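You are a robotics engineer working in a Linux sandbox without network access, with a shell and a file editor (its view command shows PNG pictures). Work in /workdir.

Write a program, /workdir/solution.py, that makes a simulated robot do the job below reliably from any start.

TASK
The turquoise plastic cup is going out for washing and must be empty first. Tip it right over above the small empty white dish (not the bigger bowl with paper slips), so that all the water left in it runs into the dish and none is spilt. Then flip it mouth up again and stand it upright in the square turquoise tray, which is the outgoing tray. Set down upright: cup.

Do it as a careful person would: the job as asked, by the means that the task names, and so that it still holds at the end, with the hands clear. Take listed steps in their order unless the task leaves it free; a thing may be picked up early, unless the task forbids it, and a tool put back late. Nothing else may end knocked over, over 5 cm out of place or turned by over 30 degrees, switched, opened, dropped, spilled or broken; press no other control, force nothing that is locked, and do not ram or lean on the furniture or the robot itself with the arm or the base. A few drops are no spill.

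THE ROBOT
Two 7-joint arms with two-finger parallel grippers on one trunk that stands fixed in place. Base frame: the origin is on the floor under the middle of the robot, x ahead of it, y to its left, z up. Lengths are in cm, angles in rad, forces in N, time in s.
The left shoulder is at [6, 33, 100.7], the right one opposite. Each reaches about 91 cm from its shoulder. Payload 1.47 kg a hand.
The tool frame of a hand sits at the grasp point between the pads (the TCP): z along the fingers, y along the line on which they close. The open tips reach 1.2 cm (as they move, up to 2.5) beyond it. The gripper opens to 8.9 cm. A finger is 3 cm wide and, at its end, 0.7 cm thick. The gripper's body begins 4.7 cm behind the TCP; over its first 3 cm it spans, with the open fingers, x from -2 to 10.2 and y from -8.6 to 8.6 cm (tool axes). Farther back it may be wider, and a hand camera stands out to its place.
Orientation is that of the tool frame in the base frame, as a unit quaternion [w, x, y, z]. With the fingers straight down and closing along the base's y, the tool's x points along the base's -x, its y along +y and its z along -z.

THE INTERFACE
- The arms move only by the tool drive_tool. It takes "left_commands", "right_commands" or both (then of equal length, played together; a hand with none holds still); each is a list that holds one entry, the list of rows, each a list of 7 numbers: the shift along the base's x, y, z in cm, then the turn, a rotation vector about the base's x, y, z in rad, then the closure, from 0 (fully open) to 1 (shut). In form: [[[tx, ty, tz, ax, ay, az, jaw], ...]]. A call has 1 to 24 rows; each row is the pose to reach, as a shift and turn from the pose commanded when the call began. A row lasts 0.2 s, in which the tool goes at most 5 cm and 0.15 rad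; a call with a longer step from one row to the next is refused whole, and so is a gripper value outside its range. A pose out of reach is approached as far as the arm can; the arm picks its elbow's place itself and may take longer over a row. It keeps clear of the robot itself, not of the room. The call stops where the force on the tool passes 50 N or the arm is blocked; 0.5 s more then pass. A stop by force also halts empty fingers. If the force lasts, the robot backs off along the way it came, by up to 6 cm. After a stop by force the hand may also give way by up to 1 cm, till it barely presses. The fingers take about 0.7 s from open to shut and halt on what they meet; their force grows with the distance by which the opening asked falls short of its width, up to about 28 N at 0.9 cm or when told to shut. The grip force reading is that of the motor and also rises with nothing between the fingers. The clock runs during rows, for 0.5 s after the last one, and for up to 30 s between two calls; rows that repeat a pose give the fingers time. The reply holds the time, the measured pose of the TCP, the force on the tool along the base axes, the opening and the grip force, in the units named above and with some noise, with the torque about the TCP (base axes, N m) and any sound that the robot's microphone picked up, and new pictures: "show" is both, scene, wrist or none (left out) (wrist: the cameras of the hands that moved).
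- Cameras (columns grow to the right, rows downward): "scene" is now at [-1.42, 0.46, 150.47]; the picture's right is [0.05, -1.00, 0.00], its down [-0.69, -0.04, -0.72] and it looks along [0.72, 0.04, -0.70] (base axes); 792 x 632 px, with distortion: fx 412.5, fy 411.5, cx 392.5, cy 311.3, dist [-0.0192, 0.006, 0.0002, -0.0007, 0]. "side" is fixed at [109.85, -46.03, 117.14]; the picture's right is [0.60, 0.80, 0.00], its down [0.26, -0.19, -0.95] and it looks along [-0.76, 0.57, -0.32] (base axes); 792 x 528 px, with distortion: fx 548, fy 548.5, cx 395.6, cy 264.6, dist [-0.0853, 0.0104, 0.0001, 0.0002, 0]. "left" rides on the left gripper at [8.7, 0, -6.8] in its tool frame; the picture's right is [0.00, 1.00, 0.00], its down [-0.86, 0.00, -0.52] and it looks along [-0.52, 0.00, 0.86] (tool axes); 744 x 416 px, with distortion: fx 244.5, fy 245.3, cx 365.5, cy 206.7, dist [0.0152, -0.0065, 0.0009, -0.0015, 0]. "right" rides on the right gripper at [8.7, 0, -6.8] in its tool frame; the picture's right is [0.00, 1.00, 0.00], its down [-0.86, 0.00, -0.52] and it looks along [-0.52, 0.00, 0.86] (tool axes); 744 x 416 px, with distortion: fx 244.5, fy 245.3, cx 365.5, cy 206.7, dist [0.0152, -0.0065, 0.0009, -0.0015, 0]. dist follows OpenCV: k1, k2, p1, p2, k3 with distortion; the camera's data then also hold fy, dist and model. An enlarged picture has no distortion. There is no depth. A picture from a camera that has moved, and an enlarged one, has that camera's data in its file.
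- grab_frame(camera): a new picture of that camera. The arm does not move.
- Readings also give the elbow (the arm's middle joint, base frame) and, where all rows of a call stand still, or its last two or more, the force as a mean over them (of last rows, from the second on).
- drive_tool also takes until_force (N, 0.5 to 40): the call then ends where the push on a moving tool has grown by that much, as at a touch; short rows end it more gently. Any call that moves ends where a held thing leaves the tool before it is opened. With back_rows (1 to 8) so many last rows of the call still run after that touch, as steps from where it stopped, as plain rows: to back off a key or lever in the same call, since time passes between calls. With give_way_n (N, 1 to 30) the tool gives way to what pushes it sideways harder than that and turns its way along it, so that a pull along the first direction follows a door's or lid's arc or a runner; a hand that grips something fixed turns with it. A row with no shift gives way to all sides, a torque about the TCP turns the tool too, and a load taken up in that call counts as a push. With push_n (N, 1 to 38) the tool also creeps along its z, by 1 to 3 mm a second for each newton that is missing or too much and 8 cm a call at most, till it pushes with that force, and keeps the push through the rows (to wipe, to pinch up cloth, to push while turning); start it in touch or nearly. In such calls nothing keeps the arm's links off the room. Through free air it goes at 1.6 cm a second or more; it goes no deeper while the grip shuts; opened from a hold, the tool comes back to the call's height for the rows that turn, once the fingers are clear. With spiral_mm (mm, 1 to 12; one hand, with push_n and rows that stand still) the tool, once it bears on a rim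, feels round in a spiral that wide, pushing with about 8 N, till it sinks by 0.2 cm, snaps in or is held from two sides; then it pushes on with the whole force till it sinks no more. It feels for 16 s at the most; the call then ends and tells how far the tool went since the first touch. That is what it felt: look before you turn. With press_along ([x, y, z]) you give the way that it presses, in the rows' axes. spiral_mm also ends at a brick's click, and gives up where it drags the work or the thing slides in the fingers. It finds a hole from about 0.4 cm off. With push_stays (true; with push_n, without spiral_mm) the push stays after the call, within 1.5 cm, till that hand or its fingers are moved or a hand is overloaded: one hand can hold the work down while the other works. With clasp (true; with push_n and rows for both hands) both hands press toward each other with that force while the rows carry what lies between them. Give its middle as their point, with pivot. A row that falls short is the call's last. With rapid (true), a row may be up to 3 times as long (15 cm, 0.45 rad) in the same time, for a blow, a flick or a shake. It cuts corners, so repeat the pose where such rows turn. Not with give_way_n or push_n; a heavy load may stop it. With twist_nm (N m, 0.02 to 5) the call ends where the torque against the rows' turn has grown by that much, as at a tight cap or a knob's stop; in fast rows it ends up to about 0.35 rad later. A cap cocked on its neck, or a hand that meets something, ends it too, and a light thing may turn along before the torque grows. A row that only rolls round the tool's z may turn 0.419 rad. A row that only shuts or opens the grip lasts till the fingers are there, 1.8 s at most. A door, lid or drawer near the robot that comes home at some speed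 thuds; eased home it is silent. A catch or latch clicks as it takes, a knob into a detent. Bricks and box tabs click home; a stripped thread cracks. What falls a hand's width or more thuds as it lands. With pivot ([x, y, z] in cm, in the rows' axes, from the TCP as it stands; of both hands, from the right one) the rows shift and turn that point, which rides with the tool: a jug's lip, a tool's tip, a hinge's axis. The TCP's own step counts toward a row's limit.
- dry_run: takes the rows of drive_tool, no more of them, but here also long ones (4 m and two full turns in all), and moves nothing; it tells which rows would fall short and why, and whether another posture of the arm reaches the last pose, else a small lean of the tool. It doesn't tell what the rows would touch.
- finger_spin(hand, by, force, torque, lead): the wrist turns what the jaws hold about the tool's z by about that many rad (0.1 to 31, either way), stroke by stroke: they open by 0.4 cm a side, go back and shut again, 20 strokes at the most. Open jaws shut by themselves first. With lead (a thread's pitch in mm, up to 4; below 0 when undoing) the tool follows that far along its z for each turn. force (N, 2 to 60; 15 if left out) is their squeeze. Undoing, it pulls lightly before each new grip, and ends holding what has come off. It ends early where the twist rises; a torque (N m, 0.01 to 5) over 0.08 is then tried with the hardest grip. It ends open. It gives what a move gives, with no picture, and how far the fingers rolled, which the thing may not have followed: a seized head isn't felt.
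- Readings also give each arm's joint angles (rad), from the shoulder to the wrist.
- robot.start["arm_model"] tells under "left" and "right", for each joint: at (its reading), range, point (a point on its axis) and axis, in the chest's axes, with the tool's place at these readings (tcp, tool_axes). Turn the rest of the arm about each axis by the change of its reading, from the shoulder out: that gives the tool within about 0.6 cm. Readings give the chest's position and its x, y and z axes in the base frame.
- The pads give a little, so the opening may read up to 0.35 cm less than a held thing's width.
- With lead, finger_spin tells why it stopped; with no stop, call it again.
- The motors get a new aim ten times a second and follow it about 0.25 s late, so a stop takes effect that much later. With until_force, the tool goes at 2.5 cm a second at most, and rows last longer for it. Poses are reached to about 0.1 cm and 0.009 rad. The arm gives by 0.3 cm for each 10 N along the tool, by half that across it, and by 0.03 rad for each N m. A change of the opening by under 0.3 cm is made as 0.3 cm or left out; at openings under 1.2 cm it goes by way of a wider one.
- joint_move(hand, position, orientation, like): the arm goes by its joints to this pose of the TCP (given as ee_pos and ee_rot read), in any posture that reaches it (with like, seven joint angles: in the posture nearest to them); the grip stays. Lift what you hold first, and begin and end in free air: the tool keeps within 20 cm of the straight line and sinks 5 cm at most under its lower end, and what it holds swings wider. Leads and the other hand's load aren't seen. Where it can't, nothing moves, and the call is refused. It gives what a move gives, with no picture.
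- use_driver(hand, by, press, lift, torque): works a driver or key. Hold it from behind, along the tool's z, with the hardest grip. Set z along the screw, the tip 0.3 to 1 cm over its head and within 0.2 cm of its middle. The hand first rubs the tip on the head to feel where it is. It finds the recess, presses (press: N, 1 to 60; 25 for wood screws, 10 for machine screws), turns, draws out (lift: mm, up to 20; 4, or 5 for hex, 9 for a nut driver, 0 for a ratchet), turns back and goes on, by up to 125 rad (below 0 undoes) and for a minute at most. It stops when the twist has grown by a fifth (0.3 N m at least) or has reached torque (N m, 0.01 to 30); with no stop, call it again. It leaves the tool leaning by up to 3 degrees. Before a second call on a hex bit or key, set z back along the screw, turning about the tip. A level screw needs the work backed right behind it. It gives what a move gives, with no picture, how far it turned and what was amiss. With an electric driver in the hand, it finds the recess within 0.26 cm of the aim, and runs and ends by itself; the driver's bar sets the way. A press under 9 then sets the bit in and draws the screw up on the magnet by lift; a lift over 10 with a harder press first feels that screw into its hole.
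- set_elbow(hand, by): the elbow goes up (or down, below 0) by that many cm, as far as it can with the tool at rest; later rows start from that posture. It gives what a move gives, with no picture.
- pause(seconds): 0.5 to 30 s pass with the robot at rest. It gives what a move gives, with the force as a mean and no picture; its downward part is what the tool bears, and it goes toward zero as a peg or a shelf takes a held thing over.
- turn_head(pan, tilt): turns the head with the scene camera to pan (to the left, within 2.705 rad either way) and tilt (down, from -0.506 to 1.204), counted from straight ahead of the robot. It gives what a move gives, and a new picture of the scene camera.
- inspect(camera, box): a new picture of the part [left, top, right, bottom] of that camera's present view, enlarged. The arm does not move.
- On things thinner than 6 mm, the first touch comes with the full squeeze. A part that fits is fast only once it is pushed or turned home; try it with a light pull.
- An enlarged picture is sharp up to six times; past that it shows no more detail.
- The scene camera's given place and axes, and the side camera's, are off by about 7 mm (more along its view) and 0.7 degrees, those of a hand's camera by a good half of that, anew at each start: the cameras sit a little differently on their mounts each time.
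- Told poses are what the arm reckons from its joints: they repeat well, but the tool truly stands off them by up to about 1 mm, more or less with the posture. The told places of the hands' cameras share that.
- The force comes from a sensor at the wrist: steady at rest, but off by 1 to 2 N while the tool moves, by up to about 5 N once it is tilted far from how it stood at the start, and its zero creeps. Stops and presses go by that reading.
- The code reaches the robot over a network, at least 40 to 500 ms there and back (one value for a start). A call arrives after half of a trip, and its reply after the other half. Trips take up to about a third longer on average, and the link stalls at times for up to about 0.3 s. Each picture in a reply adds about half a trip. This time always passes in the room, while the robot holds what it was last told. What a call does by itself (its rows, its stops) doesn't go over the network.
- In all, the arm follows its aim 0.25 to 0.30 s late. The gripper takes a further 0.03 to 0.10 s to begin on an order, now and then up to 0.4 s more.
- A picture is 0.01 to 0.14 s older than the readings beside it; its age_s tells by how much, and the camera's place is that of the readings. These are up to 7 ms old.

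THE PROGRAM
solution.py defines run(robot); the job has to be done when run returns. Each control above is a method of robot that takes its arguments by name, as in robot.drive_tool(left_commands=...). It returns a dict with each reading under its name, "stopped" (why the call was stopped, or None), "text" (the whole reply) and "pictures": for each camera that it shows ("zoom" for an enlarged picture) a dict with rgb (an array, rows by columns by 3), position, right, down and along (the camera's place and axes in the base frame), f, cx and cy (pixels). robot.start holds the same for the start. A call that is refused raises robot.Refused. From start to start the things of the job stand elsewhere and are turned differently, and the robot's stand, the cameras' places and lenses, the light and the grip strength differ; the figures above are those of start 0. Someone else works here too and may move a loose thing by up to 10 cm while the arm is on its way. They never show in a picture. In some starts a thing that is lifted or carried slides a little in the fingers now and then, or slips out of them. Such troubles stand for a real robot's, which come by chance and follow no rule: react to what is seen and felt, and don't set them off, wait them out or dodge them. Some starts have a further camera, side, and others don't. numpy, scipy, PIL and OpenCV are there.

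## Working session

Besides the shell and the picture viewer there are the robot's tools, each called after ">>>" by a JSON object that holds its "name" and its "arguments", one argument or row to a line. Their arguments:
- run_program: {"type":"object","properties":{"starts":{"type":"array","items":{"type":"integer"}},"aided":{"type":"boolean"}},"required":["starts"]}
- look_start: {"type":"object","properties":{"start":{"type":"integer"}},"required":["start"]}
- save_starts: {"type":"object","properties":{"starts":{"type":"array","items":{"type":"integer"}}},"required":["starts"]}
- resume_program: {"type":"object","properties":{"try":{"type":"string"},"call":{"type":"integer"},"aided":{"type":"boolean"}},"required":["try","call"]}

Start 0 reads:
time_s: 0.0
left_ee_pos: [35.22, 17.21, 111.23]
left_ee_rot: [-0.001, 0.0, 1.0, 0.0]
left_contact_force: [0.0, 0.0, 0.0]
left_torque: [0.0, 0.0, 0.0]
left_gripper_width: 8.9
left_finger_force: 0.0
left_joint angles: [1.059, -0.534, -0.4, 2.07, -0.197, 1.571, -2.431]
left_elbow: [2.5, 43.4, 128.39]
right_ee_pos: [35.76, -16.06, 114.76]
right_ee_rot: [0.0, 0.001, 1.0, 0.0]
right_contact_force: [0.0, 0.0, 0.0]
right_torque: [0.0, 0.0, 0.0]
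right_gripper_width: 8.9
right_finger_force: 0.1
right_joint angles: [1.073, -0.464, -0.393, 1.923, -0.173, 1.651, -2.436]
right_elbow: [3.6, -41.72, 129.1]
chest position: [0.01, -0.01, 100.72]
chest axes: [[1.0, -0.0002, 0.0], [0.0002, 1.0, 0.0], [0.0, 0.0, 1.0]]
head pan, tilt: [0.052, 0.77]
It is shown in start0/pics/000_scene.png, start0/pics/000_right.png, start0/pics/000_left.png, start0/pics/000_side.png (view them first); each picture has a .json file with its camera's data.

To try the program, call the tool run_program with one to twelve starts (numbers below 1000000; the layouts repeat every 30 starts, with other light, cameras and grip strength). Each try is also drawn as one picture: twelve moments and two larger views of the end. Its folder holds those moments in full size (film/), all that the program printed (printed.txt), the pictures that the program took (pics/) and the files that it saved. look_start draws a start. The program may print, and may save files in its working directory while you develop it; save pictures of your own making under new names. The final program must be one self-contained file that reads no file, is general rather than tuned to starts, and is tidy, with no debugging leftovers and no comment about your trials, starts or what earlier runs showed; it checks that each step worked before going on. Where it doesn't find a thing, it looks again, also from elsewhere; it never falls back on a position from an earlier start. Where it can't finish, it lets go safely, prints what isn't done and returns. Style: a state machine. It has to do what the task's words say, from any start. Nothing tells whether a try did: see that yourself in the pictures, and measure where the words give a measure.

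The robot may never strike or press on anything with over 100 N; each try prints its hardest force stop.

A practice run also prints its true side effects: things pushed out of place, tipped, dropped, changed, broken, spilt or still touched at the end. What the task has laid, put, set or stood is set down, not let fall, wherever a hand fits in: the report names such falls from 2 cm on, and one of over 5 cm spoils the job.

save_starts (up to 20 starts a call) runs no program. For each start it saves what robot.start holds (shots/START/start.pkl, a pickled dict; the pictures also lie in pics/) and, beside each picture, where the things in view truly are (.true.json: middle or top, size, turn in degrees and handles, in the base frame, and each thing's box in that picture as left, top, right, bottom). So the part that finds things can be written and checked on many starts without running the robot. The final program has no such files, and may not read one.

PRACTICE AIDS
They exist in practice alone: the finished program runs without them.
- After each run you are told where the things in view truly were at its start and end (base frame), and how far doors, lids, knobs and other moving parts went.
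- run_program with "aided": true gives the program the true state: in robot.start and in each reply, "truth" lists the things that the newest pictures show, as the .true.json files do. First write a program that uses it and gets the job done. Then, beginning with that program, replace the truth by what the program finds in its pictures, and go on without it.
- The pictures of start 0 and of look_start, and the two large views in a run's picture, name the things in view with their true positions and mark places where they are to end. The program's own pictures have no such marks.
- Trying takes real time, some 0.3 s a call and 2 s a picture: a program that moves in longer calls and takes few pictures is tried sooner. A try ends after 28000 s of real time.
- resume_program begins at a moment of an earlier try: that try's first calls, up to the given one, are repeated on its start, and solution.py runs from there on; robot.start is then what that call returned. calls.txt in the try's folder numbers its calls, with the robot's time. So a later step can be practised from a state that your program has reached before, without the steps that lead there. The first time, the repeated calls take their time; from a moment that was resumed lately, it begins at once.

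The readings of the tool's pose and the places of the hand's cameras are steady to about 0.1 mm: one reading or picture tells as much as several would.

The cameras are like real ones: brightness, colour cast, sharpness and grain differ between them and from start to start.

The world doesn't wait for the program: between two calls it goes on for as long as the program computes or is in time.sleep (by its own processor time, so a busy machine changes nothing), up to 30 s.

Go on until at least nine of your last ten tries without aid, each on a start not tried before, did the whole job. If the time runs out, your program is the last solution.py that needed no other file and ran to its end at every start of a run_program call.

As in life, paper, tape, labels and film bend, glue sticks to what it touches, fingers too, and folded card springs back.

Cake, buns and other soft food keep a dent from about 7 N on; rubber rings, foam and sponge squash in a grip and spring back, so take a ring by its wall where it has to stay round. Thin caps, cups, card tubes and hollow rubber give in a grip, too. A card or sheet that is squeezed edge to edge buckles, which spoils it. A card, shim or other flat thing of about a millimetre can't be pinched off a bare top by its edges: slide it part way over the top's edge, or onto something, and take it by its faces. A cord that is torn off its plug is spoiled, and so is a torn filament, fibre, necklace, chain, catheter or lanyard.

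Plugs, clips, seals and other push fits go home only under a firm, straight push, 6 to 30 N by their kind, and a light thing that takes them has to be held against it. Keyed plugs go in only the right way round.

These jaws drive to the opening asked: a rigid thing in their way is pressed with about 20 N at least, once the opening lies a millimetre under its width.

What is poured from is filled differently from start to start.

```bash
cd /workdir; ls -laR . | head -60; cat start0/pics/*.json; nproc; python3 -V; python3 -c "import cv2, scipy, numpy; print(cv2.__version__, scipy.__version__, numpy.__version__)"
```

```text
.:
total 16
drwxr-xr-x  4 agent agent 4096 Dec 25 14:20 .
drwxr-xr-x 22 root  root  4096 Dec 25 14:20 ..
drwxr-xr-x  2 agent agent 4096 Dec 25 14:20 pics
drwxr-xr-x  3 agent agent 4096 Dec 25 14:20 start0

./pics:
total 8
drwxr-xr-x 2 agent agent 4096 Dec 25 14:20 .
drwxr-xr-x 4 agent agent 4096 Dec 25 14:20 ..

./start0:
total 12
drwxr-xr-x 3 agent agent 4096 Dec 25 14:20 .
drwxr-xr-x 4 agent agent 4096 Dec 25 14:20 ..
drwxr-xr-x 2 agent agent 4096 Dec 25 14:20 pics

./start0/pics:
total 1932
drwxr-xr-x 2 agent agent   4096 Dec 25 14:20 .
drwxr-xr-x 3 agent agent   4096 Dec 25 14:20 ..
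-rw-r--r-- 1 agent agent    273 Jan  1  1970 000_left.json
-rw-r--r-- 1 agent agent 386143 Jan  1  1970 000_left.png
-rw-r--r-- 1 agent agent    271 Jan  1  1970 000_right.json
-rw-r--r-- 1 agent agent 328428 Jan  1  1970 000_right.png
-rw-r--r-- 1 agent agent    273 Jan  1  1970 000_scene.json
-rw-r--r-- 1 agent agent 626999 Jan  1  1970 000_scene.png
-rw-r--r-- 1 agent agent    274 Jan  1  1970 000_side.json
-rw-r--r-- 1 agent agent 600384 Jan  1  1970 000_side.png
{"position": [26.6, 17.11, 118.11], "right": [0.0007, 1.0, -0.0009], "down": [0.8564, -0.0001, 0.5165], "along": [0.5165, -0.0011, -0.8564], "f": 244.5, "cx": 365.5, "cy": 206.7, "fy": 245.3, "dist": [0.0152, -0.0065, 0.0009, -0.0015, 0], "model": "radial", "age_s": 0.021}{"position": [27.18, -16.11, 121.51], "right": [0.002, 1.0, -0.001], "down": [0.855, -0.0012, 0.5186], "along": [0.5186, -0.0019, -0.855], "f": 244.5, "cx": 365.5, "cy": 206.7, "fy": 245.3, "dist": [0.0152, -0.0065, 0.0009, -0.0015, 0], "model": "radial", "age_s": 0.037}{"position": [-1.42, 0.46, 150.47], "right": [0.0519, -0.9987, 0.0], "down": [-0.6947, -0.0361, -0.7184], "along": [0.7174, 0.0373, -0.6957], "f": 412.5, "cx": 392.5, "cy": 311.3, "fy": 411.5, "dist": [-0.0192, 0.006, 0.0002, -0.0007, 0], "model": "radial", "age_s": 0.048}{"position": [109.85, -46.03, 117.14], "right": [0.6027, 0.798, 0.0], "down": [0.2575, -0.1944, -0.9465], "along": [-0.7553, 0.5705, -0.3226], "f": 548.0, "cx": 395.6, "cy": 264.6, "fy": 548.5, "dist": [-0.0853, 0.0104, 0.0001, 0.0002, 0], "model": "radial", "age_s": 0.045}2
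Python 3.13.15
4.12.0 1.16.1 2.3.5
```

View /workdir/start0/pics/000_scene.png

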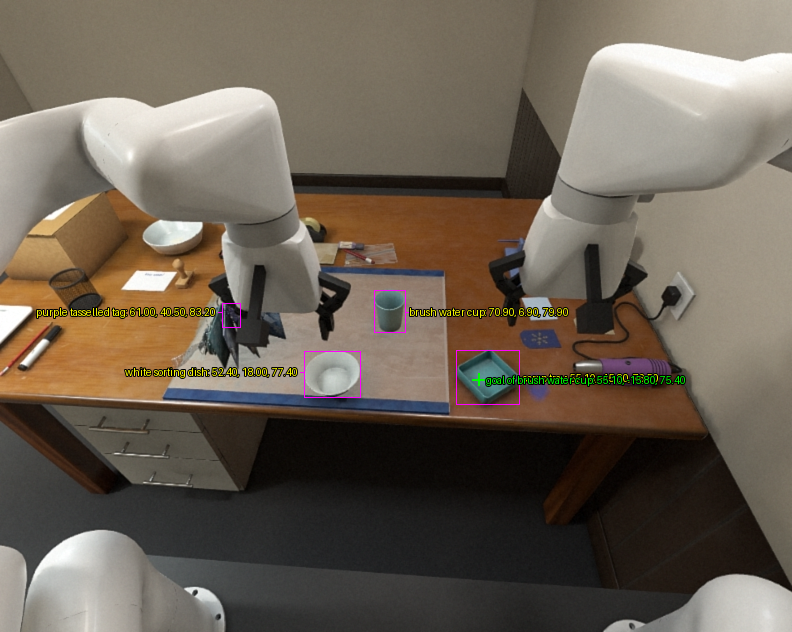

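View /workdir/start0/pics/000_right.png

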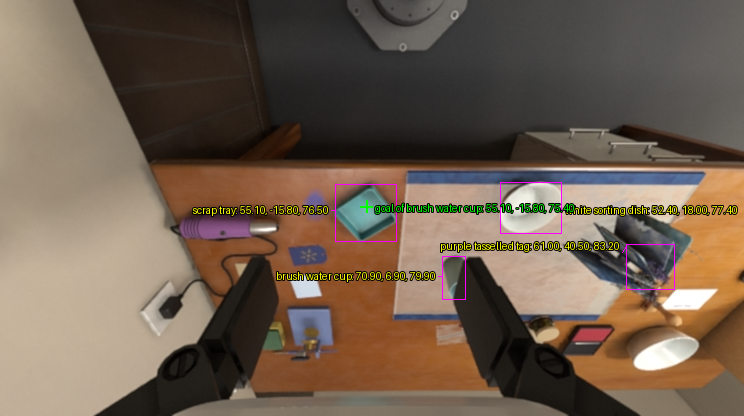

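View /workdir/start0/pics/000_left.png

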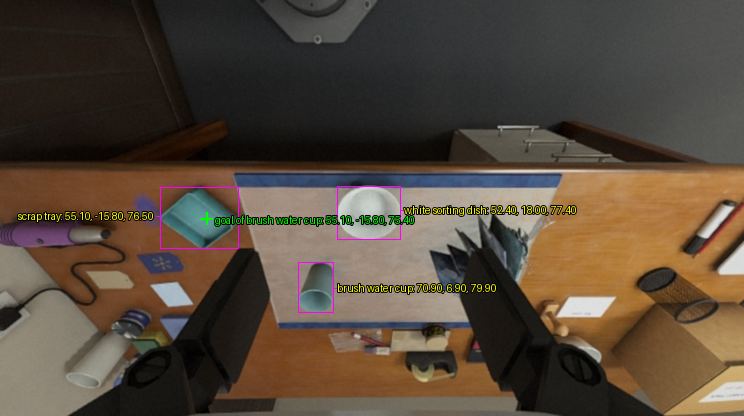

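View /workdir/start0/pics/000_side.png

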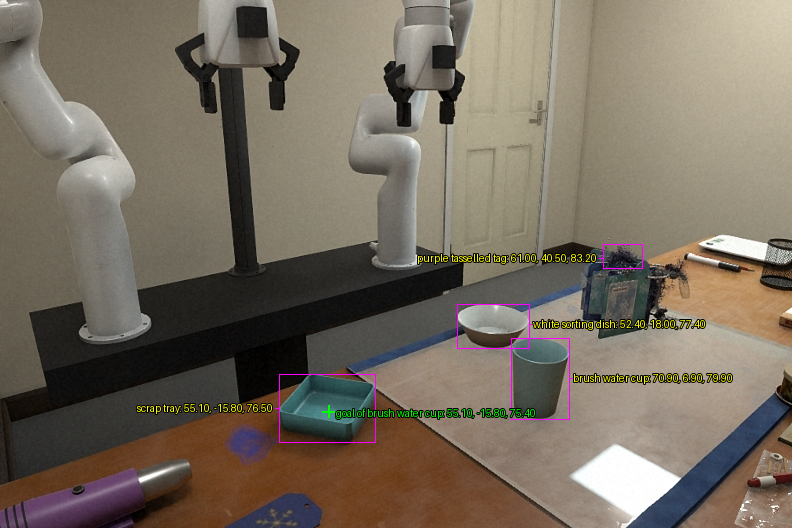

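>>> {"name": "save_starts", "arguments": {
  "starts": [0,1,2,3,4,5,6,7,8,9,10,11,12,13,14,15,16,17,18,19]
}}

```text
shots/0: start.pkl, pics/000_scene.true.json, pics/000_right.true.json, pics/000_left.true.json, pics/000_side.true.json
shots/1: start.pkl, pics/000_scene.true.json, pics/000_right.true.json, pics/000_left.true.json, pics/000_side.true.json
shots/2: start.pkl, pics/000_scene.true.json, pics/000_right.true.json, pics/000_left.true.json, pics/000_side.true.json
shots/3: start.pkl, pics/000_scene.true.json, pics/000_right.true.json, pics/000_left.true.json, pics/000_side.true.json
shots/4: start.pkl, pics/000_scene.true.json, pics/000_right.true.json, pics/000_left.true.json, pics/000_side.true.json
shots/5: start.pkl, pics/000_scene.true.json, pics/000_right.true.json, pics/000_left.true.json, pics/000_side.true.json
shots/6: start.pkl, pics/000_scene.true.json, pics/000_right.true.json, pics/000_left.true.json, pics/000_side.true.json
shots/7: start.pkl, pics/000_scene.true.json, pics/000_right.true.json, pics/000_left.true.json, pics/000_side.true.json
shots/8: start.pkl, pics/000_scene.true.json, pics/000_right.true.json, pics/000_left.true.json, pics/000_side.true.json
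shots/9: start.pkl, pics/000_scene.true.json, pics/000_right.true.json, pics/000_left.true.json, pics/000_side.true.json
shots/10: start.pkl, pics/000_scene.true.json, pics/000_right.true.json, pics/000_left.true.json, pics/000_side.true.json
shots/11: start.pkl, pics/000_scene.true.json, pics/000_right.true.json, pics/000_left.true.json, pics/000_side.true.json
shots/12: start.pkl, pics/000_scene.true.json, pics/000_right.true.json, pics/000_left.true.json, pics/000_side.true.json
shots/13: start.pkl, pics/000_scene.true.json, pics/000_right.true.json, pics/000_left.true.json, pics/000_side.true.json
shots/14: start.pkl, pics/000_scene.true.json, pics/000_right.true.json, pics/000_left.true.json, pics/000_side.true.json
shots/15: start.pkl, pics/000_scene.true.json, pics/000_right.true.json, pics/000_left.true.json, pics/000_side.true.json
shots/16: start.pkl, pics/000_scene.true.json, pics/000_right.true.json, pics/000_left.true.json, pics/000_side.true.json
shots/17: start.pkl, pics/000_scene.true.json, pics/000_right.true.json, pics/000_left.true.json, pics/000_side.true.json
shots/18: start.pkl, pics/000_scene.true.json, pics/000_right.true.json, pics/000_left.true.json, pics/000_side.true.json
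shots/19: start.pkl, pics/000_scene.true.json, pics/000_right.true.json, pics/000_left.true.json, pics/000_side.true.json
```

```bash
cd /workdir; ls -R shots/0; cat shots/0/pics/000_scene.true.json; python3 -c "
import pickle,numpy as np
s=pickle.load(open('shots/0/start.pkl','rb'))
for k,v in s.items():
    if k=='pictures':
        for c,p in v.items(): print(c,{a:(b if a!='rgb' else b.shape) for a,b in p.items()})
    else: print(k,repr(v))
"
```

```text
shots/0:
pics
start.pkl

shots/0/pics:
000_left.json
000_left.png
000_left.true.json
000_right.json
000_right.png
000_right.true.json
000_scene.json
000_scene.png
000_scene.true.json
000_side.json
000_side.png
000_side.true.json
{"time_s": 0.0, "things": [{"name": "brush water cup", "centre": [70.9, 6.9, 79.9], "size": [7.2, 7.0, 8.5], "yaw": -40.0, "tilt": 0, "foot_top_z": [75.6, 84.1], "box": [374, 290, 405, 332]}, {"name": "white sorting dish", "centre": [52.4, 18.0, 77.4], "size": [12.0, 11.7, 3.6], "yaw": -139.0, "tilt": 0, "foot_top_z": [75.6, 79.2], "box": [304, 351, 360, 397]}, {"name": "scrap tray", "top": [55.1, -15.8, 75.4], "size": [9.4, 9.4], "yaw": -144.0}, {"name": "scrap tray", "centre": [55.1, -15.8, 76.5], "size": [10.0, 10.0, 3.0], "yaw": -144.0, "tilt": 0, "foot_top_z": [75.0, 78.0], "box": [456, 350, 519, 404]}, {"name": "purple tasselled tag", "centre": [61.0, 40.5, 83.2], "size": [4.7, 4.4, 12.4], "yaw": -90.0, "tilt": 1, "foot_top_z": [76.9, 89.5], "box": [222, 303, 240, 327]}]}stopped None
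text 'time_s: 0.0\nleft_ee_pos: [35.22, 17.21, 111.23]\nleft_ee_rot: [-0.001, 0.0, 1.0, 0.0]\nleft_contact_force: [0.0, 0.0, 0.0]\nleft_torque: [0.0, 0.0, 0.0]\nleft_gripper_width: 8.9\nleft_finger_force: 0.0\nleft_joint angles: [1.059, -0.534, -0.4, 2.07, -0.197, 1.571, -2.431]\nleft_elbow: [2.5, 43.4, 128.39]\nright_ee_pos: [35.76, -16.06, 114.76]\nright_ee_rot: [0.0, 0.001, 1.0, 0.0]\nright_contact_force: [0.0, 0.0, 0.0]\nright_torque: [0.0, 0.0, 0.0]\nright_gripper_width: 8.9\nright_finger_force: 0.1\nright_joint angles: [1.073, -0.464, -0.393, 1.923, -0.173, 1.651, -2.436]\nright_elbow: [3.6, -41.72, 129.1]\nchest position: [0.01, -0.01, 100.72]\nchest axes: [[1.0, -0.0002, 0.0], [0.0002, 1.0, 0.0], [0.0, 0.0, 1.0]]\nhead pan, tilt: [0.052, 0.77]'
time_s 0.0
left_ee_pos [35.22, 17.21, 111.23]
left_ee_rot [-0.001, 0.0, 1.0, 0.0]
left_contact_force [0.0, 0.0, 0.0]
left_torque [0.0, 0.0, 0.0]
left_gripper_width 8.9
left_finger_force 0.0
left_joint angles [1.059, -0.534, -0.4, 2.07, -0.197, 1.571, -2.431]
left_elbow [2.5, 43.4, 128.39]
right_ee_pos [35.76, -16.06, 114.76]
right_ee_rot [0.0, 0.001, 1.0, 0.0]
right_contact_force [0.0, 0.0, 0.0]
right_torque [0.0, 0.0, 0.0]
right_gripper_width 8.9
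right_finger_force 0.1
right_joint angles [1.073, -0.464, -0.393, 1.923, -0.173, 1.651, -2.436]
right_elbow [3.6, -41.72, 129.1]
chest position [0.01, -0.01, 100.72]
chest axes [[1.0, -0.0002, 0.0], [0.0002, 1.0, 0.0], [0.0, 0.0, 1.0]]
head pan, tilt [0.052, 0.77]
scene {'position': array([ -1.42,   0.46, 150.47]), 'right': array([ 0.0519, -0.9987,  0.    ]), 'down': array([-0.6947, -0.0361, -0.7184]), 'along': array([ 0.7174,  0.0373, -0.6957]), 'f': 412.5, 'cx': 392.5, 'cy': 311.3, 'fy': 411.5, 'dist': array([-0.0192,  0.006 ,  0.0002, -0.0007,  0.    ]), 'model': 'radial', 'age_s': 0.048, 'rgb': (632, 792, 3)}
right {'position': array([ 27.18, -16.11, 121.51]), 'right': array([ 0.002,  1.   , -0.001]), 'down': array([ 0.855 , -0.0012,  0.5186]), 'along': array([ 0.5186, -0.0019, -0.855 ]), 'f': 244.5, 'cx': 365.5, 'cy': 206.7, 'fy': 245.3, 'dist': array([ 0.0152, -0.0065,  0.0009, -0.0015,  0.    ]), 'model': 'radial', 'age_s': 0.037, 'rgb': (416, 744, 3)}
left {'position': array([ 26.6 ,  17.11, 118.11]), 'right': array([ 7.e-04,  1.e+00, -9.e-04]), 'down': array([ 8.564e-01, -1.000e-04,  5.165e-01]), 'along': array([ 0.5165, -0.0011, -0.8564]), 'f': 244.5, 'cx': 365.5, 'cy': 206.7, 'fy': 245.3, 'dist': array([ 0.0152, -0.0065,  0.0009, -0.0015,  0.    ]), 'model': 'radial', 'age_s': 0.021, 'rgb': (416, 744, 3)}
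side {'position': array([109.85, -46.03, 117.14]), 'right': array([0.6027, 0.798 , 0.    ]), 'down': array([ 0.2575, -0.1944, -0.9465]), 'along': array([-0.7553,  0.5705, -0.3226]), 'f': 548.0, 'cx': 395.6, 'cy': 264.6, 'fy': 548.5, 'dist': array([-0.0853,  0.0104,  0.0001,  0.0002,  0.    ]), 'model': 'radial', 'age_s': 0.045, 'rgb': (528, 792, 3)}
arm_model {'left': {'at': [1.05872, -0.53372, -0.39985, 2.07083, -0.19775, 1.57027, -2.43124], 'range': [[-3.05433, 3.05433], [-2.02458, 2.05949], [-3.05433, 3.05433], [-0.05236, 3.15905], [-3.05433, 3.05433], [-1.65806, 3.10669], [-3.05433, 3.05433]], 'point': [[6.0, 33.0, 0.0], [6.0, 33.0, 0.0], [-1.3, 46.0, 25.22], [2.52, 43.37, 27.68], [29.5, 22.2, 35.23], [29.5, 22.2, 35.23], [35.24, 17.24, 25.52]], 'axis': [[0.0, 0.0, -1.0], [0.8717, 0.49, 0.0], [0.2493, -0.4435, -0.8609], [0.6388, 0.7435, -0.1981], [-0.7583, 0.6519, 0.0015], [0.6519, 0.7583, -0.0016], [0.0018, 0.0006, 1.0]], 'slides': [False, False, False, False, False, False, False], 'tcp': [35.22, 17.23, 10.54], 'tool_axes': [[-1.0, -0.0002, 0.0018], [-0.0002, 1.0, -0.0006], [-0.0018, -0.0006, -1.0]]}, 'right': {'at': [1.0732, -0.46443, -0.39218, 1.92265, -0.17349, 1.65108, -2.43578], 'range': [[-3.05433, 3.05433], [-2.02458, 2.05949], [-3.05433, 3.05433], [-0.05236, 3.15905], [-3.05433, 3.05433], [-1.65806, 3.10669], [-3.05433, 3.05433]], 'point': [[6.0, -33.0, 0.0], [6.0, -33.0, 0.0], [-0.26, -44.53, 26.2], [3.57, -41.68, 28.37], [29.97, -20.97, 38.73], [29.97, -20.97, 38.73], [35.76, -16.05, 29.03]], 'axis': [[0.0, 0.0, 1.0], [-0.8787, 0.4773, 0.0], [-0.2138, -0.3936, 0.8941], [-0.6489, 0.7414, 0.1712], [0.7592, 0.6459, 0.0804], [-0.6479, 0.7617, -0.0009], [0.0008, -0.0006, -1.0]], 'slides': [False, False, False, False, False, False, False], 'tcp': [35.77, -16.06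, 14.05], 'tool_axes': [[-1.0, 0.001, -0.0008], [0.001, 1.0, -0.0006], [0.0008, -0.0006, -1.0]]}}
```

```bash
cd /workdir; cat > summ.py <<'E'
import json,pickle,glob,sys,numpy as np,os
for s in sorted(int(x) for x in os.listdir('shots')):
    th={}
    for f in glob.glob(f'shots/{s}/pics/*.true.json'):
        for t in json.load(open(f))['things']:
            if 'centre' in t: th[t['name']]=t
    st=pickle.load(open(f'shots/{s}/start.pkl','rb'))
    print(s,list(st['pictures']),st['left_ee_pos'],st['right_ee_pos'],st['chest position'],st['head pan, tilt'])
    for n,t in sorted(th.items()): print('    ',n,t['centre'],t['size'],t['yaw'],t['foot_top_z'])
E
python3 summ.py
python3 -c "
from PIL import Image
for k in range(0,20,4):
    im=Image.new('RGB',(792*2,632*2))
    for i in range(4):
        im.paste(Image.open(f'shots/{k+i}/pics/000_scene.png').resize((792,632)),((i%2)*792,(i//2)*632))
    im.save(f'pics/m{k}.png')
"
```

```text
0 ['scene', 'right', 'left', 'side'] [35.22, 17.21, 111.23] [35.76, -16.06, 114.76] [0.01, -0.01, 100.72] [0.052, 0.77]
     brush water cup [70.9, 6.9, 79.9] [7.2, 7.0, 8.5] -40.0 [75.6, 84.1]
     purple tasselled tag [61.0, 40.5, 83.2] [4.7, 4.4, 12.4] -90.0 [76.9, 89.5]
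     scrap tray [55.1, -15.8, 76.5] [10.0, 10.0, 3.0] -144.0 [75.0, 78.0]
     white sorting dish [52.4, 18.0, 77.4] [12.0, 11.7, 3.6] -139.0 [75.6, 79.2]
1 ['scene', 'right', 'left', 'side'] [33.06, 20.92, 116.87] [38.15, -8.8, 112.48] [0.0, -0.0, 100.7] [0.157, 1.0]
     brush water cup [50.0, 17.8, 79.9] [7.2, 7.0, 8.5] 27.0 [75.6, 84.1]
     white sorting dish [63.9, 3.0, 77.4] [12.0, 11.7, 3.6] -175.0 [75.6, 79.2]
2 ['scene', 'right', 'left', 'side'] [33.62, 20.05, 116.37] [37.89, -9.94, 108.39] [-0.0, 0.0, 100.71] [-0.211, 0.644]
     brush water cup [80.6, 18.0, 79.9] [7.2, 7.0, 8.5] -114.0 [75.6, 84.1]
     scrap tray [57.1, -16.2, 76.5] [10.0, 10.0, 3.0] -7.0 [75.0, 78.0]
     white sorting dish [64.9, 14.3, 77.4] [12.0, 11.7, 3.6] -33.0 [75.6, 79.2]
3 ['scene', 'right', 'left', 'side'] [36.58, 13.91, 111.45] [36.42, -14.5, 111.51] [-0.0, -0.01, 100.69] [-0.19, 0.827]
     brush water cup [51.2, -0.4, 79.9] [7.2, 7.0, 8.5] -49.0 [75.6, 84.1]
     scrap tray [52.2, -20.5, 76.5] [10.0, 10.0, 3.0] -149.0 [75.0, 78.0]
     white sorting dish [75.5, 4.3, 77.4] [12.0, 11.7, 3.6] -79.0 [75.6, 79.2]
4 ['scene', 'right', 'left', 'side'] [30.76, 24.23, 115.14] [38.37, -7.67, 112.78] [0.01, -0.02, 100.71] [0.236, 0.66]
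     brush water cup [60.1, 19.8, 79.9] [7.2, 7.0, 8.5] -26.0 [75.6, 84.1]
     scrap tray [56.7, -14.5, 76.5] [10.0, 10.0, 3.0] 143.0 [75.0, 78.0]
     white sorting dish [77.8, 24.2, 77.4] [12.0, 11.7, 3.6] -114.0 [75.6, 79.2]
5 ['scene', 'right', 'left', 'side'] [35.89, 15.64, 111.98] [40.83, -21.84, 107.82] [-0.0, -0.02, 100.7] [-0.145, 0.934]
     brush water cup [55.0, 2.5, 79.9] [7.2, 7.0, 8.5] 136.0 [75.6, 84.1]
     scrap tray [58.3, -29.1, 76.5] [10.0, 10.0, 3.0] 65.0 [75.0, 78.0]
     white sorting dish [74.4, 3.1, 77.4] [12.0, 11.7, 3.6] 36.0 [75.6, 79.2]
6 ['scene', 'right', 'left', 'side'] [37.19, 27.54, 112.03] [38.33, -8.14, 112.67] [0.0, 0.0, 100.69] [-0.07, 0.794]
     brush water cup [63.1, 11.1, 79.9] [7.2, 7.0, 8.5] 19.0 [75.6, 84.1]
     white sorting dish [84.8, 30.1, 77.4] [12.0, 11.7, 3.6] 121.0 [75.6, 79.2]
7 ['scene', 'right', 'left', 'side'] [35.23, 17.11, 111.05] [36.98, -12.9, 107.84] [0.0, 0.01, 100.69] [0.213, 0.965]
     brush water cup [68.9, 9.2, 79.9] [7.2, 7.0, 8.5] -21.0 [75.6, 84.1]
     white sorting dish [63.9, 24.2, 77.4] [12.0, 11.7, 3.6] -26.0 [75.6, 79.2]
8 ['scene', 'right', 'left', 'side'] [34.37, 18.78, 113.63] [36.07, -15.21, 113.8] [0.01, -0.0, 100.71] [0.045, 0.562]
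     brush water cup [67.5, 7.4, 79.9] [7.2, 7.0, 8.5] 137.0 [75.6, 84.1]
     white sorting dish [85.4, 24.1, 77.4] [12.0, 11.7, 3.6] 160.0 [75.6, 79.2]
9 ['scene', 'right', 'left', 'side'] [31.94, 22.76, 115.71] [38.57, -6.93, 108.53] [0.01, -0.02, 100.7] [0.18, 0.85]
     brush water cup [60.5, 25.6, 79.9] [7.2, 7.0, 8.5] -4.0 [75.6, 84.1]
     scrap tray [68.3, -12.9, 76.5] [10.0, 10.0, 3.0] -74.0 [75.0, 78.0]
     white sorting dish [76.1, 29.5, 77.4] [12.0, 11.7, 3.6] -1.0 [75.6, 79.2]
10 ['scene', 'right', 'left', 'side'] [36.29, 14.76, 109.33] [34.77, -17.98, 114.15] [-0.02, 0.0, 100.7] [-0.068, 0.866]
     brush water cup [65.3, 6.7, 79.9] [7.2, 7.0, 8.5] -1.0 [75.6, 84.1]
     white sorting dish [79.1, 15.5, 77.4] [12.0, 11.7, 3.6] -142.0 [75.6, 79.2]
11 ['scene', 'right', 'left', 'side'] [34.79, 17.96, 112.52] [37.38, -11.61, 117.02] [0.01, 0.0, 100.71] [0.024, 0.635]
     brush water cup [73.4, 7.0, 79.9] [7.2, 7.0, 8.5] 112.0 [75.6, 84.1]
     white sorting dish [76.9, 26.9, 77.4] [12.0, 11.7, 3.6] -85.0 [75.6, 79.2]
12 ['scene', 'right', 'left', 'side'] [36.87, 13.16, 112.05] [40.64, -22.16, 108.36] [-0.02, 0.01, 100.7] [-0.22, 0.637]
     brush water cup [74.9, 0.6, 79.9] [7.2, 7.0, 8.5] -66.0 [75.6, 84.1]Traceback (most recent call last):
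  File "/workdir/summ.py", line 9, in <module>
    for n,t in sorted(th.items()): print('    ',n,t['centre'],t['size'],t['yaw'],t['foot_top_z'])
                                                              ~^^^^^^^^
KeyError: 'size'
```

```bash
cd /workdir; sed -i "s/t\['size'\],t\['yaw'\],t\['foot_top_z'\]/t.get('size'),t.get('yaw'),t.get('foot_top_z')/" summ.py; python3 summ.py | tail -36; cat shots/1/pics/*.true.json; echo; cat shots/12/pics/*.true.json
```

```text
     purple tasselled tag [41.0, 35.5, 83.2] [4.7, 4.4, 12.4] -90.0 [76.9, 89.5]
     round album tag [40.6, 42.9, 80.2] None None None
     sheer ribbon end [50.9, 41.6, 83.5] None None None
     silver yarn wrap [48.0, 38.9, 86.0] None None None
     teal album cover [38.0, 39.2, 81.8] None None None
     thick yarn strands [46.1, 39.5, 84.8] None None None
     upper yarn knot [49.0, 40.6, 86.0] None None None
     white sorting dish [36.7, 19.6, 77.4] [12.0, 11.7, 3.6] -120.0 [75.6, 79.2]
     winter mini album [41.6, 38.3, 82.1] [7.1, 15.8, 13.0] -90.0 [75.6, 88.6]
16 ['scene', 'right', 'left', 'side'] [42.35, 18.54, 106.68] [40.98, -21.5, 108.19] [-0.01, 0.0, 100.71] [0.145, 0.7]
     blue album back cover [70.7, 31.8, 81.4] None None None
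     brush water cup [58.1, -4.9, 79.9] [7.2, 7.0, 8.5] -35.0 [75.6, 84.1]
     lilac vellum scrap [58.6, 34.3, 75.6] None None None
     long yarn tassel [73.1, 38.3, 83.0] None None None
     pale blue album page [69.4, 34.6, 81.3] None None None
     pocket album page [66.1, 35.0, 80.7] None None None
     purple tasselled tag [66.0, 35.5, 83.2] [4.7, 4.4, 12.4] -90.0 [76.9, 89.5]
     round album tag [65.6, 42.9, 80.2] None None None
     silver yarn wrap [73.0, 38.9, 86.0] None None None
     teal album cover [63.0, 39.2, 81.8] None None None
     thick yarn strands [71.1, 39.5, 84.8] None None None
     upper yarn knot [74.0, 40.6, 86.0] None None None
     white sorting dish [57.2, 9.7, 77.4] [12.0, 11.7, 3.6] 61.0 [75.6, 79.2]
     winter mini album [66.6, 38.3, 82.1] [7.1, 15.8, 13.0] -90.0 [75.6, 88.6]
17 ['scene', 'right', 'left', 'side'] [35.53, 16.46, 116.49] [36.52, -14.11, 113.24] [0.0, -0.0, 100.7] [-0.185, 0.742]
     brush water cup [68.1, -2.6, 79.9] [7.2, 7.0, 8.5] -178.0 [75.6, 84.1]
     scrap tray [54.1, -22.5, 76.5] [10.0, 10.0, 3.0] 23.0 [75.0, 78.0]
     white sorting dish [60.4, 22.5, 77.4] [12.0, 11.7, 3.6] -80.0 [75.6, 79.2]
18 ['scene', 'right', 'left', 'side'] [35.57, 29.67, 115.8] [38.07, -9.23, 113.06] [-0.0, -0.01, 100.7] [-0.086, 0.723]
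     brush water cup [56.5, 22.4, 79.9] [7.2, 7.0, 8.5] -161.0 [75.6, 84.1]
     scrap tray [61.4, -10.4, 76.5] [10.0, 10.0, 3.0] -5.0 [75.0, 78.0]
     white sorting dish [89.6, 20.5, 77.4] [12.0, 11.7, 3.6] -82.0 [75.6, 79.2]
19 ['scene', 'right', 'left', 'side'] [35.85, 15.79, 111.82] [44.41, -12.9, 106.28] [-0.02, 0.01, 100.7] [-0.108, 0.668]
     brush water cup [68.5, 15.9, 79.9] [7.2, 7.0, 8.5] -130.0 [75.6, 84.1]
     scrap tray [59.8, -18.3, 76.5] [10.0, 10.0, 3.0] -147.0 [75.0, 78.0]
     white sorting dish [82.0, 17.3, 77.4] [12.0, 11.7, 3.6] -100.0 [75.6, 79.2]
{"time_s": 0.0, "things": [{"name": "brush water cup", "centre": [50.0, 17.8, 79.9], "size": [7.2, 7.0, 8.5], "yaw": 27.0, "tilt": 0, "foot_top_z": [75.6, 84.1], "box": [333, 183, 370, 229]}, {"name": "white sorting dish", "centre": [63.9, 3.0, 77.4], "size": [12.0, 11.7, 3.6], "yaw": -175.0, "tilt": 0, "foot_top_z": [75.6, 79.2], "box": [268, 230, 319, 270]}, {"name": "scrap tray", "top": [77.0, -13.9, 75.4], "size": [9.4, 9.4], "yaw": -110.0}]}{"time_s": 0.0, "things": [{"name": "brush water cup", "centre": [50.0, 17.8, 79.9], "size": [7.2, 7.0, 8.5], "yaw": 27.0, "tilt": 0, "foot_top_z": [75.6, 84.1], "box": [493, 167, 559, 222]}, {"name": "white sorting dish", "centre": [63.9, 3.0, 77.4], "size": [12.0, 11.7, 3.6], "yaw": -175.0, "tilt": 0, "foot_top_z": [75.6, 79.2], "box": [394, 224, 453, 271]}, {"name": "scrap tray", "top": [77.0, -13.9, 75.4], "size": [9.4, 9.4], "yaw": -110.0}]}{"time_s": 0.0, "things": [{"name": "brush water cup", "centre": [50.0, 17.8, 79.9], "size": [7.2, 7.0, 8.5], "yaw": 27.0, "tilt": 0, "foot_top_z": [75.6, 84.1], "box": [337, 247, 371, 295]}, {"name": "white sorting dish", "centre": [63.9, 3.0, 77.4], "size": [12.0, 11.7, 3.6], "yaw": -175.0, "tilt": 0, "foot_top_z": [75.6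, 79.2], "box": [404, 220, 454, 261]}, {"name": "scrap tray", "top": [77.0, -13.9, 75.4], "size": [9.4, 9.4], "yaw": -110.0}]}{"time_s": 0.0, "things": [{"name": "brush water cup", "centre": [50.0, 17.8, 79.9], "size": [7.2, 7.0, 8.5], "yaw": 27.0, "tilt": 0, "foot_top_z": [75.6, 84.1], "box": [418, 392, 480, 483]}, {"name": "white sorting dish", "centre": [63.9, 3.0, 77.4], "size": [12.0, 11.7, 3.6], "yaw": -175.0, "tilt": 0, "foot_top_z": [75.6, 79.2], "box": [262, 391, 353, 448]}, {"name": "scrap tray", "top": [77.0, -13.9, 75.4], "size": [9.4, 9.4], "yaw": -110.0}]}
{"time_s": 0.0, "things": [{"name": "brush water cup", "centre": [74.9, 0.6, 79.9], "size": [7.2, 7.0, 8.5], "yaw": -66.0, "tilt": 0, "foot_top_z": [75.6, 84.1], "box": [289, 267, 324, 314]}, {"name": "white sorting dish", "centre": [60.2, 0.5, 77.4], "size": [12.0, 11.7, 3.6], "yaw": 145.0, "tilt": 0, "foot_top_z": [75.6, 79.2], "box": [272, 212, 331, 259]}, {"name": "scrap tray", "top": [55.8, -22.4, 75.4], "size": [9.4, 9.4], "yaw": -90.0}, {"name": "scrap tray", "centre": [55.8, -22.4, 76.5], "size": [10.0, 10.0, 3.0], "yaw": -90.0, "tilt": 0, "foot_top_z": [75.0, 78.0], "box": [152, 188, 223, 236]}, {"name": "button", "centre": [63.0, -46.0, 79.9], "handles": [[63.0, -46.0, 80.1]], "moves": "slides", "axis": [0.0, 0.0, -1.0], "now": -0.0, "shut_open": [0.0, 0.2], "box": [74, 248, 82, 253]}]}{"time_s": 0.0, "things": [{"name": "brush water cup", "centre": [74.9, 0.6, 79.9], "size": [7.2, 7.0, 8.5], "yaw": -66.0, "tilt": 0, "foot_top_z": [75.6, 84.1], "box": [456, 268, 478, 321]}, {"name": "white sorting dish", "centre": [60.2, 0.5, 77.4], "size": [12.0, 11.7, 3.6], "yaw": 145.0, "tilt": 0, "foot_top_z": [75.6, 79.2], "box": [458, 205, 527, 258]}, {"name": "scrap tray", "top": [55.8, -22.4, 75.4], "size":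 [9.4, 9.4], "yaw": -90.0}, {"name": "scrap tray", "centre": [55.8, -22.4, 76.5], "size": [10.0, 10.0, 3.0], "yaw": -90.0, "tilt": 0, "foot_top_z": [75.0, 78.0], "box": [336, 178, 395, 233]}, {"name": "button", "centre": [63.0, -46.0, 79.9], "handles": [[63.0, -46.0, 80.1]], "moves": "slides", "axis": [0.0, 0.0, -1.0], "now": -0.0, "shut_open": [0.0, 0.2]}]}{"time_s": 0.0, "things": [{"name": "brush water cup", "centre": [74.9, 0.6, 79.9], "size": [7.2, 7.0, 8.5], "yaw": -66.0, "tilt": 0, "foot_top_z": [75.6, 84.1], "box": [323, 338, 346, 370]}, {"name": "white sorting dish", "centre": [60.2, 0.5, 77.4], "size": [12.0, 11.7, 3.6], "yaw": 145.0, "tilt": 0, "foot_top_z": [75.6, 79.2], "box": [319, 376, 360, 410]}, {"name": "scrap tray", "top": [55.8, -22.4, 75.4], "size": [9.4, 9.4], "yaw": -90.0}, {"name": "scrap tray", "centre": [55.8, -22.4, 76.5], "size": [10.0, 10.0, 3.0], "yaw": -90.0, "tilt": 0, "foot_top_z": [75.0, 78.0], "box": [399, 378, 440, 414]}, {"name": "button", "centre": [63.0, -46.0, 79.9], "handles": [[63.0, -46.0, 80.1]], "moves": "slides", "axis": [0.0, 0.0, -1.0], "now": -0.0, "shut_open": [0.0, 0.2]}]}{"time_s": 0.0, "things": [{"name": "brush water cup", "centre": [74.9, 0.6, 79.9], "size": [7.2, 7.0, 8.5], "yaw": -66.0, "tilt": 0, "foot_top_z": [75.6, 84.1], "box": [357, 425, 435, 540]}, {"name": "white sorting dish", "centre": [60.2, 0.5, 77.4], "size": [12.0, 11.7, 3.6], "yaw": 145.0, "tilt": 0, "foot_top_z": [75.6, 79.2], "box": [382, 402, 485, 469]}, {"name": "scrap tray", "top": [55.8, -22.4, 75.4], "size": [9.4, 9.4], "yaw": -90.0}, {"name": "scrap tray", "centre": [55.8, -22.4, 76.5], "size": [10.0, 10.0, 3.0], "yaw": -90.0, "tilt": 0, "foot_top_z": [75.0, 78.0], "box": [227, 378, 324, 434]}, {"name": "button", "centre": [63.0, -46.0, 79.9],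 "handles": [[63.0, -46.0, 80.1]], "moves": "slides", "axis": [0.0, 0.0, -1.0], "now": -0.0, "shut_open": [0.0, 0.2], "box": [94, 377, 103, 382]}]}
```

View /workdir/pics/m0.png

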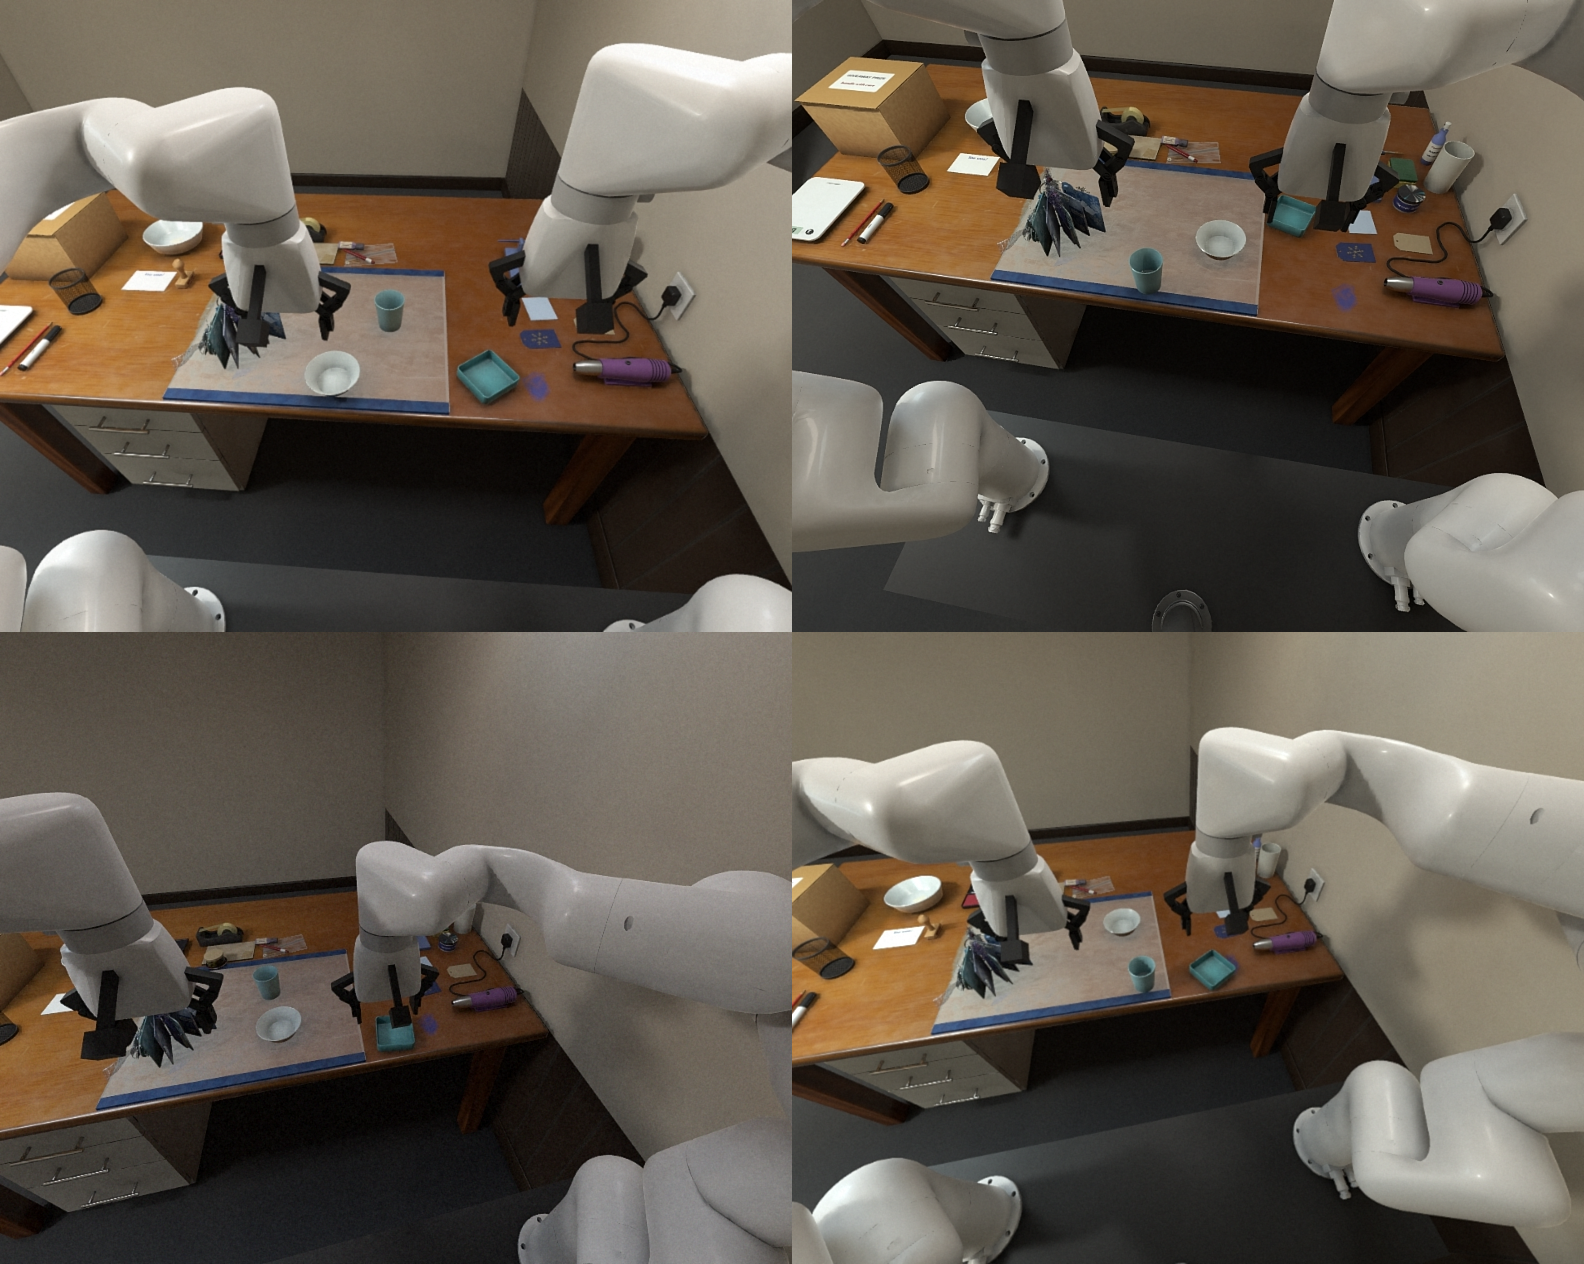

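View /workdir/pics/m4.png

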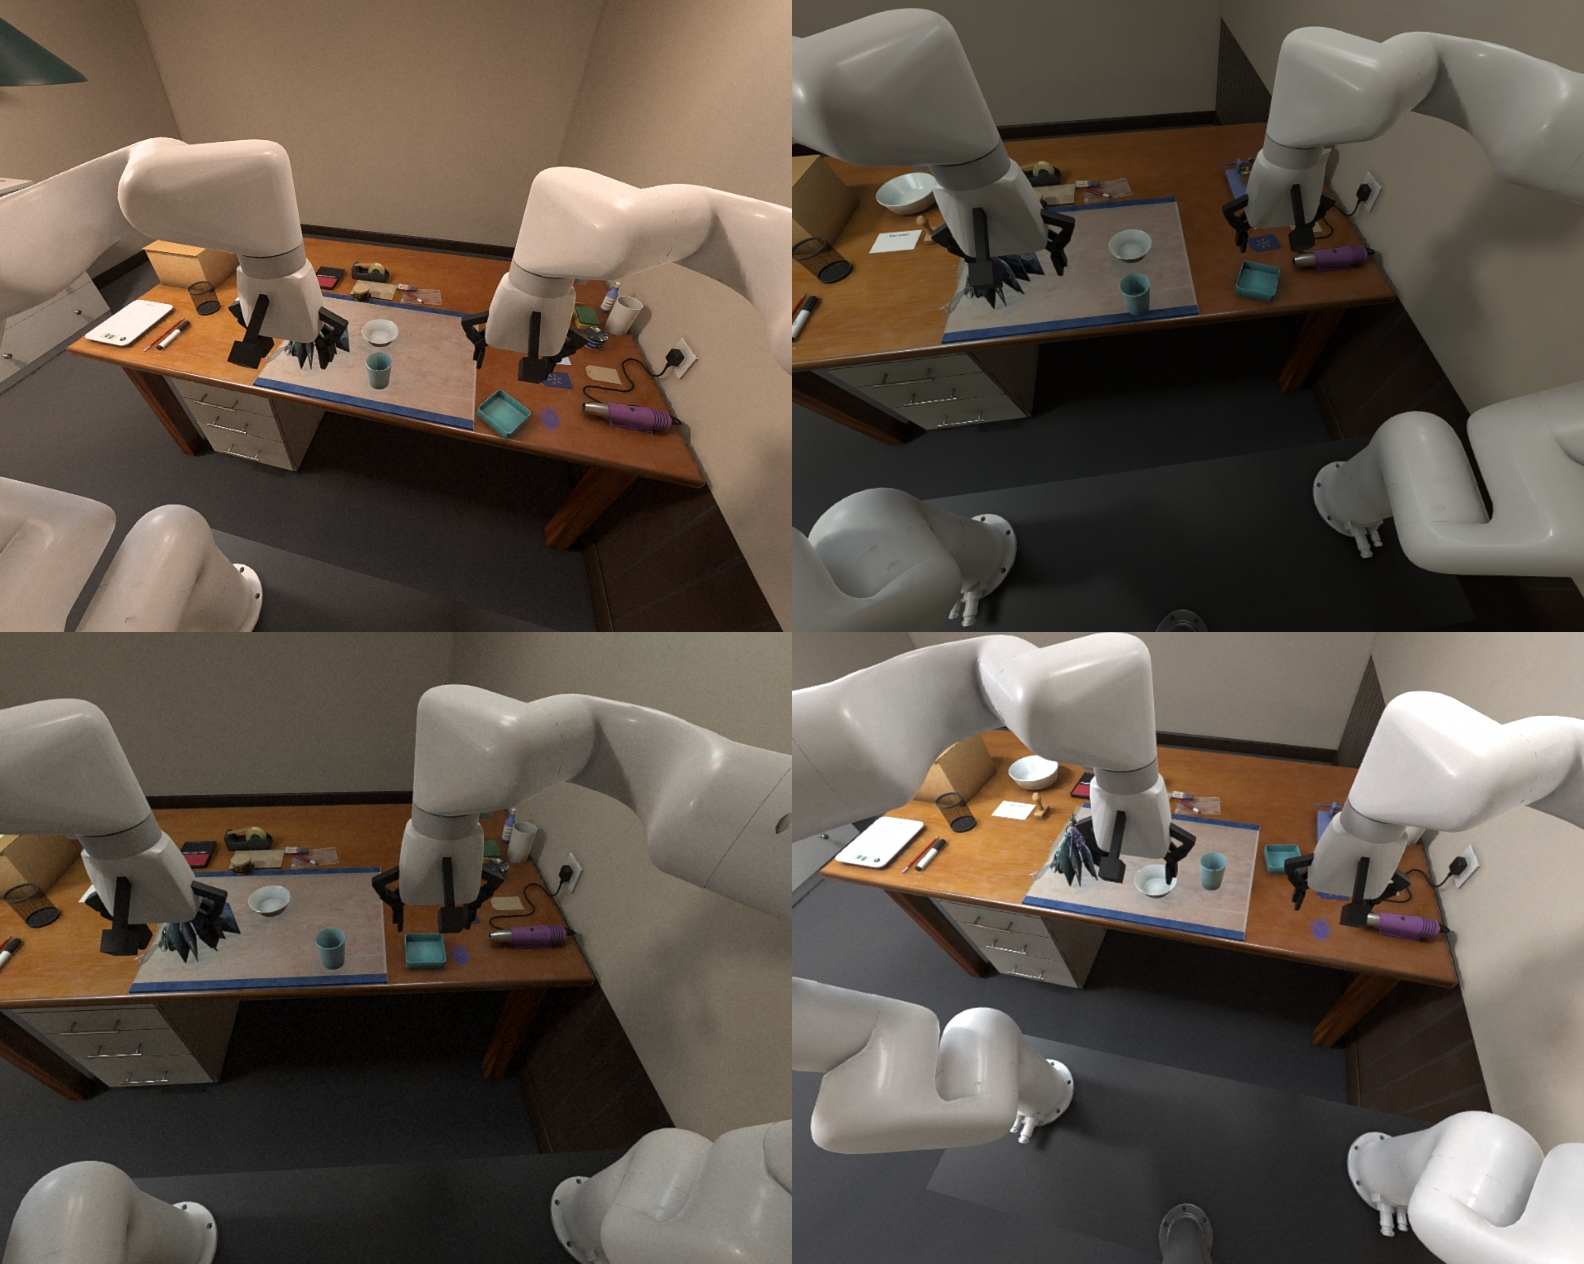

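>>> {"name": "save_starts", "arguments": {
  "starts": [20,21,22,23,24,25,26,27,28,29,30,31,45,48]
}}

```text
shots/20: start.pkl, pics/000_scene.true.json, pics/000_right.true.json, pics/000_left.true.json, pics/000_side.true.json
shots/21: start.pkl, pics/000_scene.true.json, pics/000_right.true.json, pics/000_left.true.json, pics/000_side.true.json
shots/22: start.pkl, pics/000_scene.true.json, pics/000_right.true.json, pics/000_left.true.json, pics/000_side.true.json
shots/23: start.pkl, pics/000_scene.true.json, pics/000_right.true.json, pics/000_left.true.json, pics/000_side.true.json
shots/24: start.pkl, pics/000_scene.true.json, pics/000_right.true.json, pics/000_left.true.json, pics/000_side.true.json
shots/25: start.pkl, pics/000_scene.true.json, pics/000_right.true.json, pics/000_left.true.json, pics/000_side.true.json
shots/26: start.pkl, pics/000_scene.true.json, pics/000_right.true.json, pics/000_left.true.json, pics/000_side.true.json
shots/27: start.pkl, pics/000_scene.true.json, pics/000_right.true.json, pics/000_left.true.json, pics/000_side.true.json
shots/28: start.pkl, pics/000_scene.true.json, pics/000_right.true.json, pics/000_left.true.json, pics/000_side.true.json
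shots/29: start.pkl, pics/000_scene.true.json, pics/000_right.true.json, pics/000_left.true.json, pics/000_side.true.json
shots/30: start.pkl, pics/000_scene.true.json, pics/000_right.true.json, pics/000_left.true.json, pics/000_side.true.json
shots/31: start.pkl, pics/000_scene.true.json, pics/000_right.true.json, pics/000_left.true.json, pics/000_side.true.json
shots/45: start.pkl, pics/000_scene.true.json, pics/000_right.true.json, pics/000_left.true.json, pics/000_side.true.json
shots/48: start.pkl, pics/000_scene.true.json, pics/000_right.true.json, pics/000_left.true.json, pics/000_side.true.json
```

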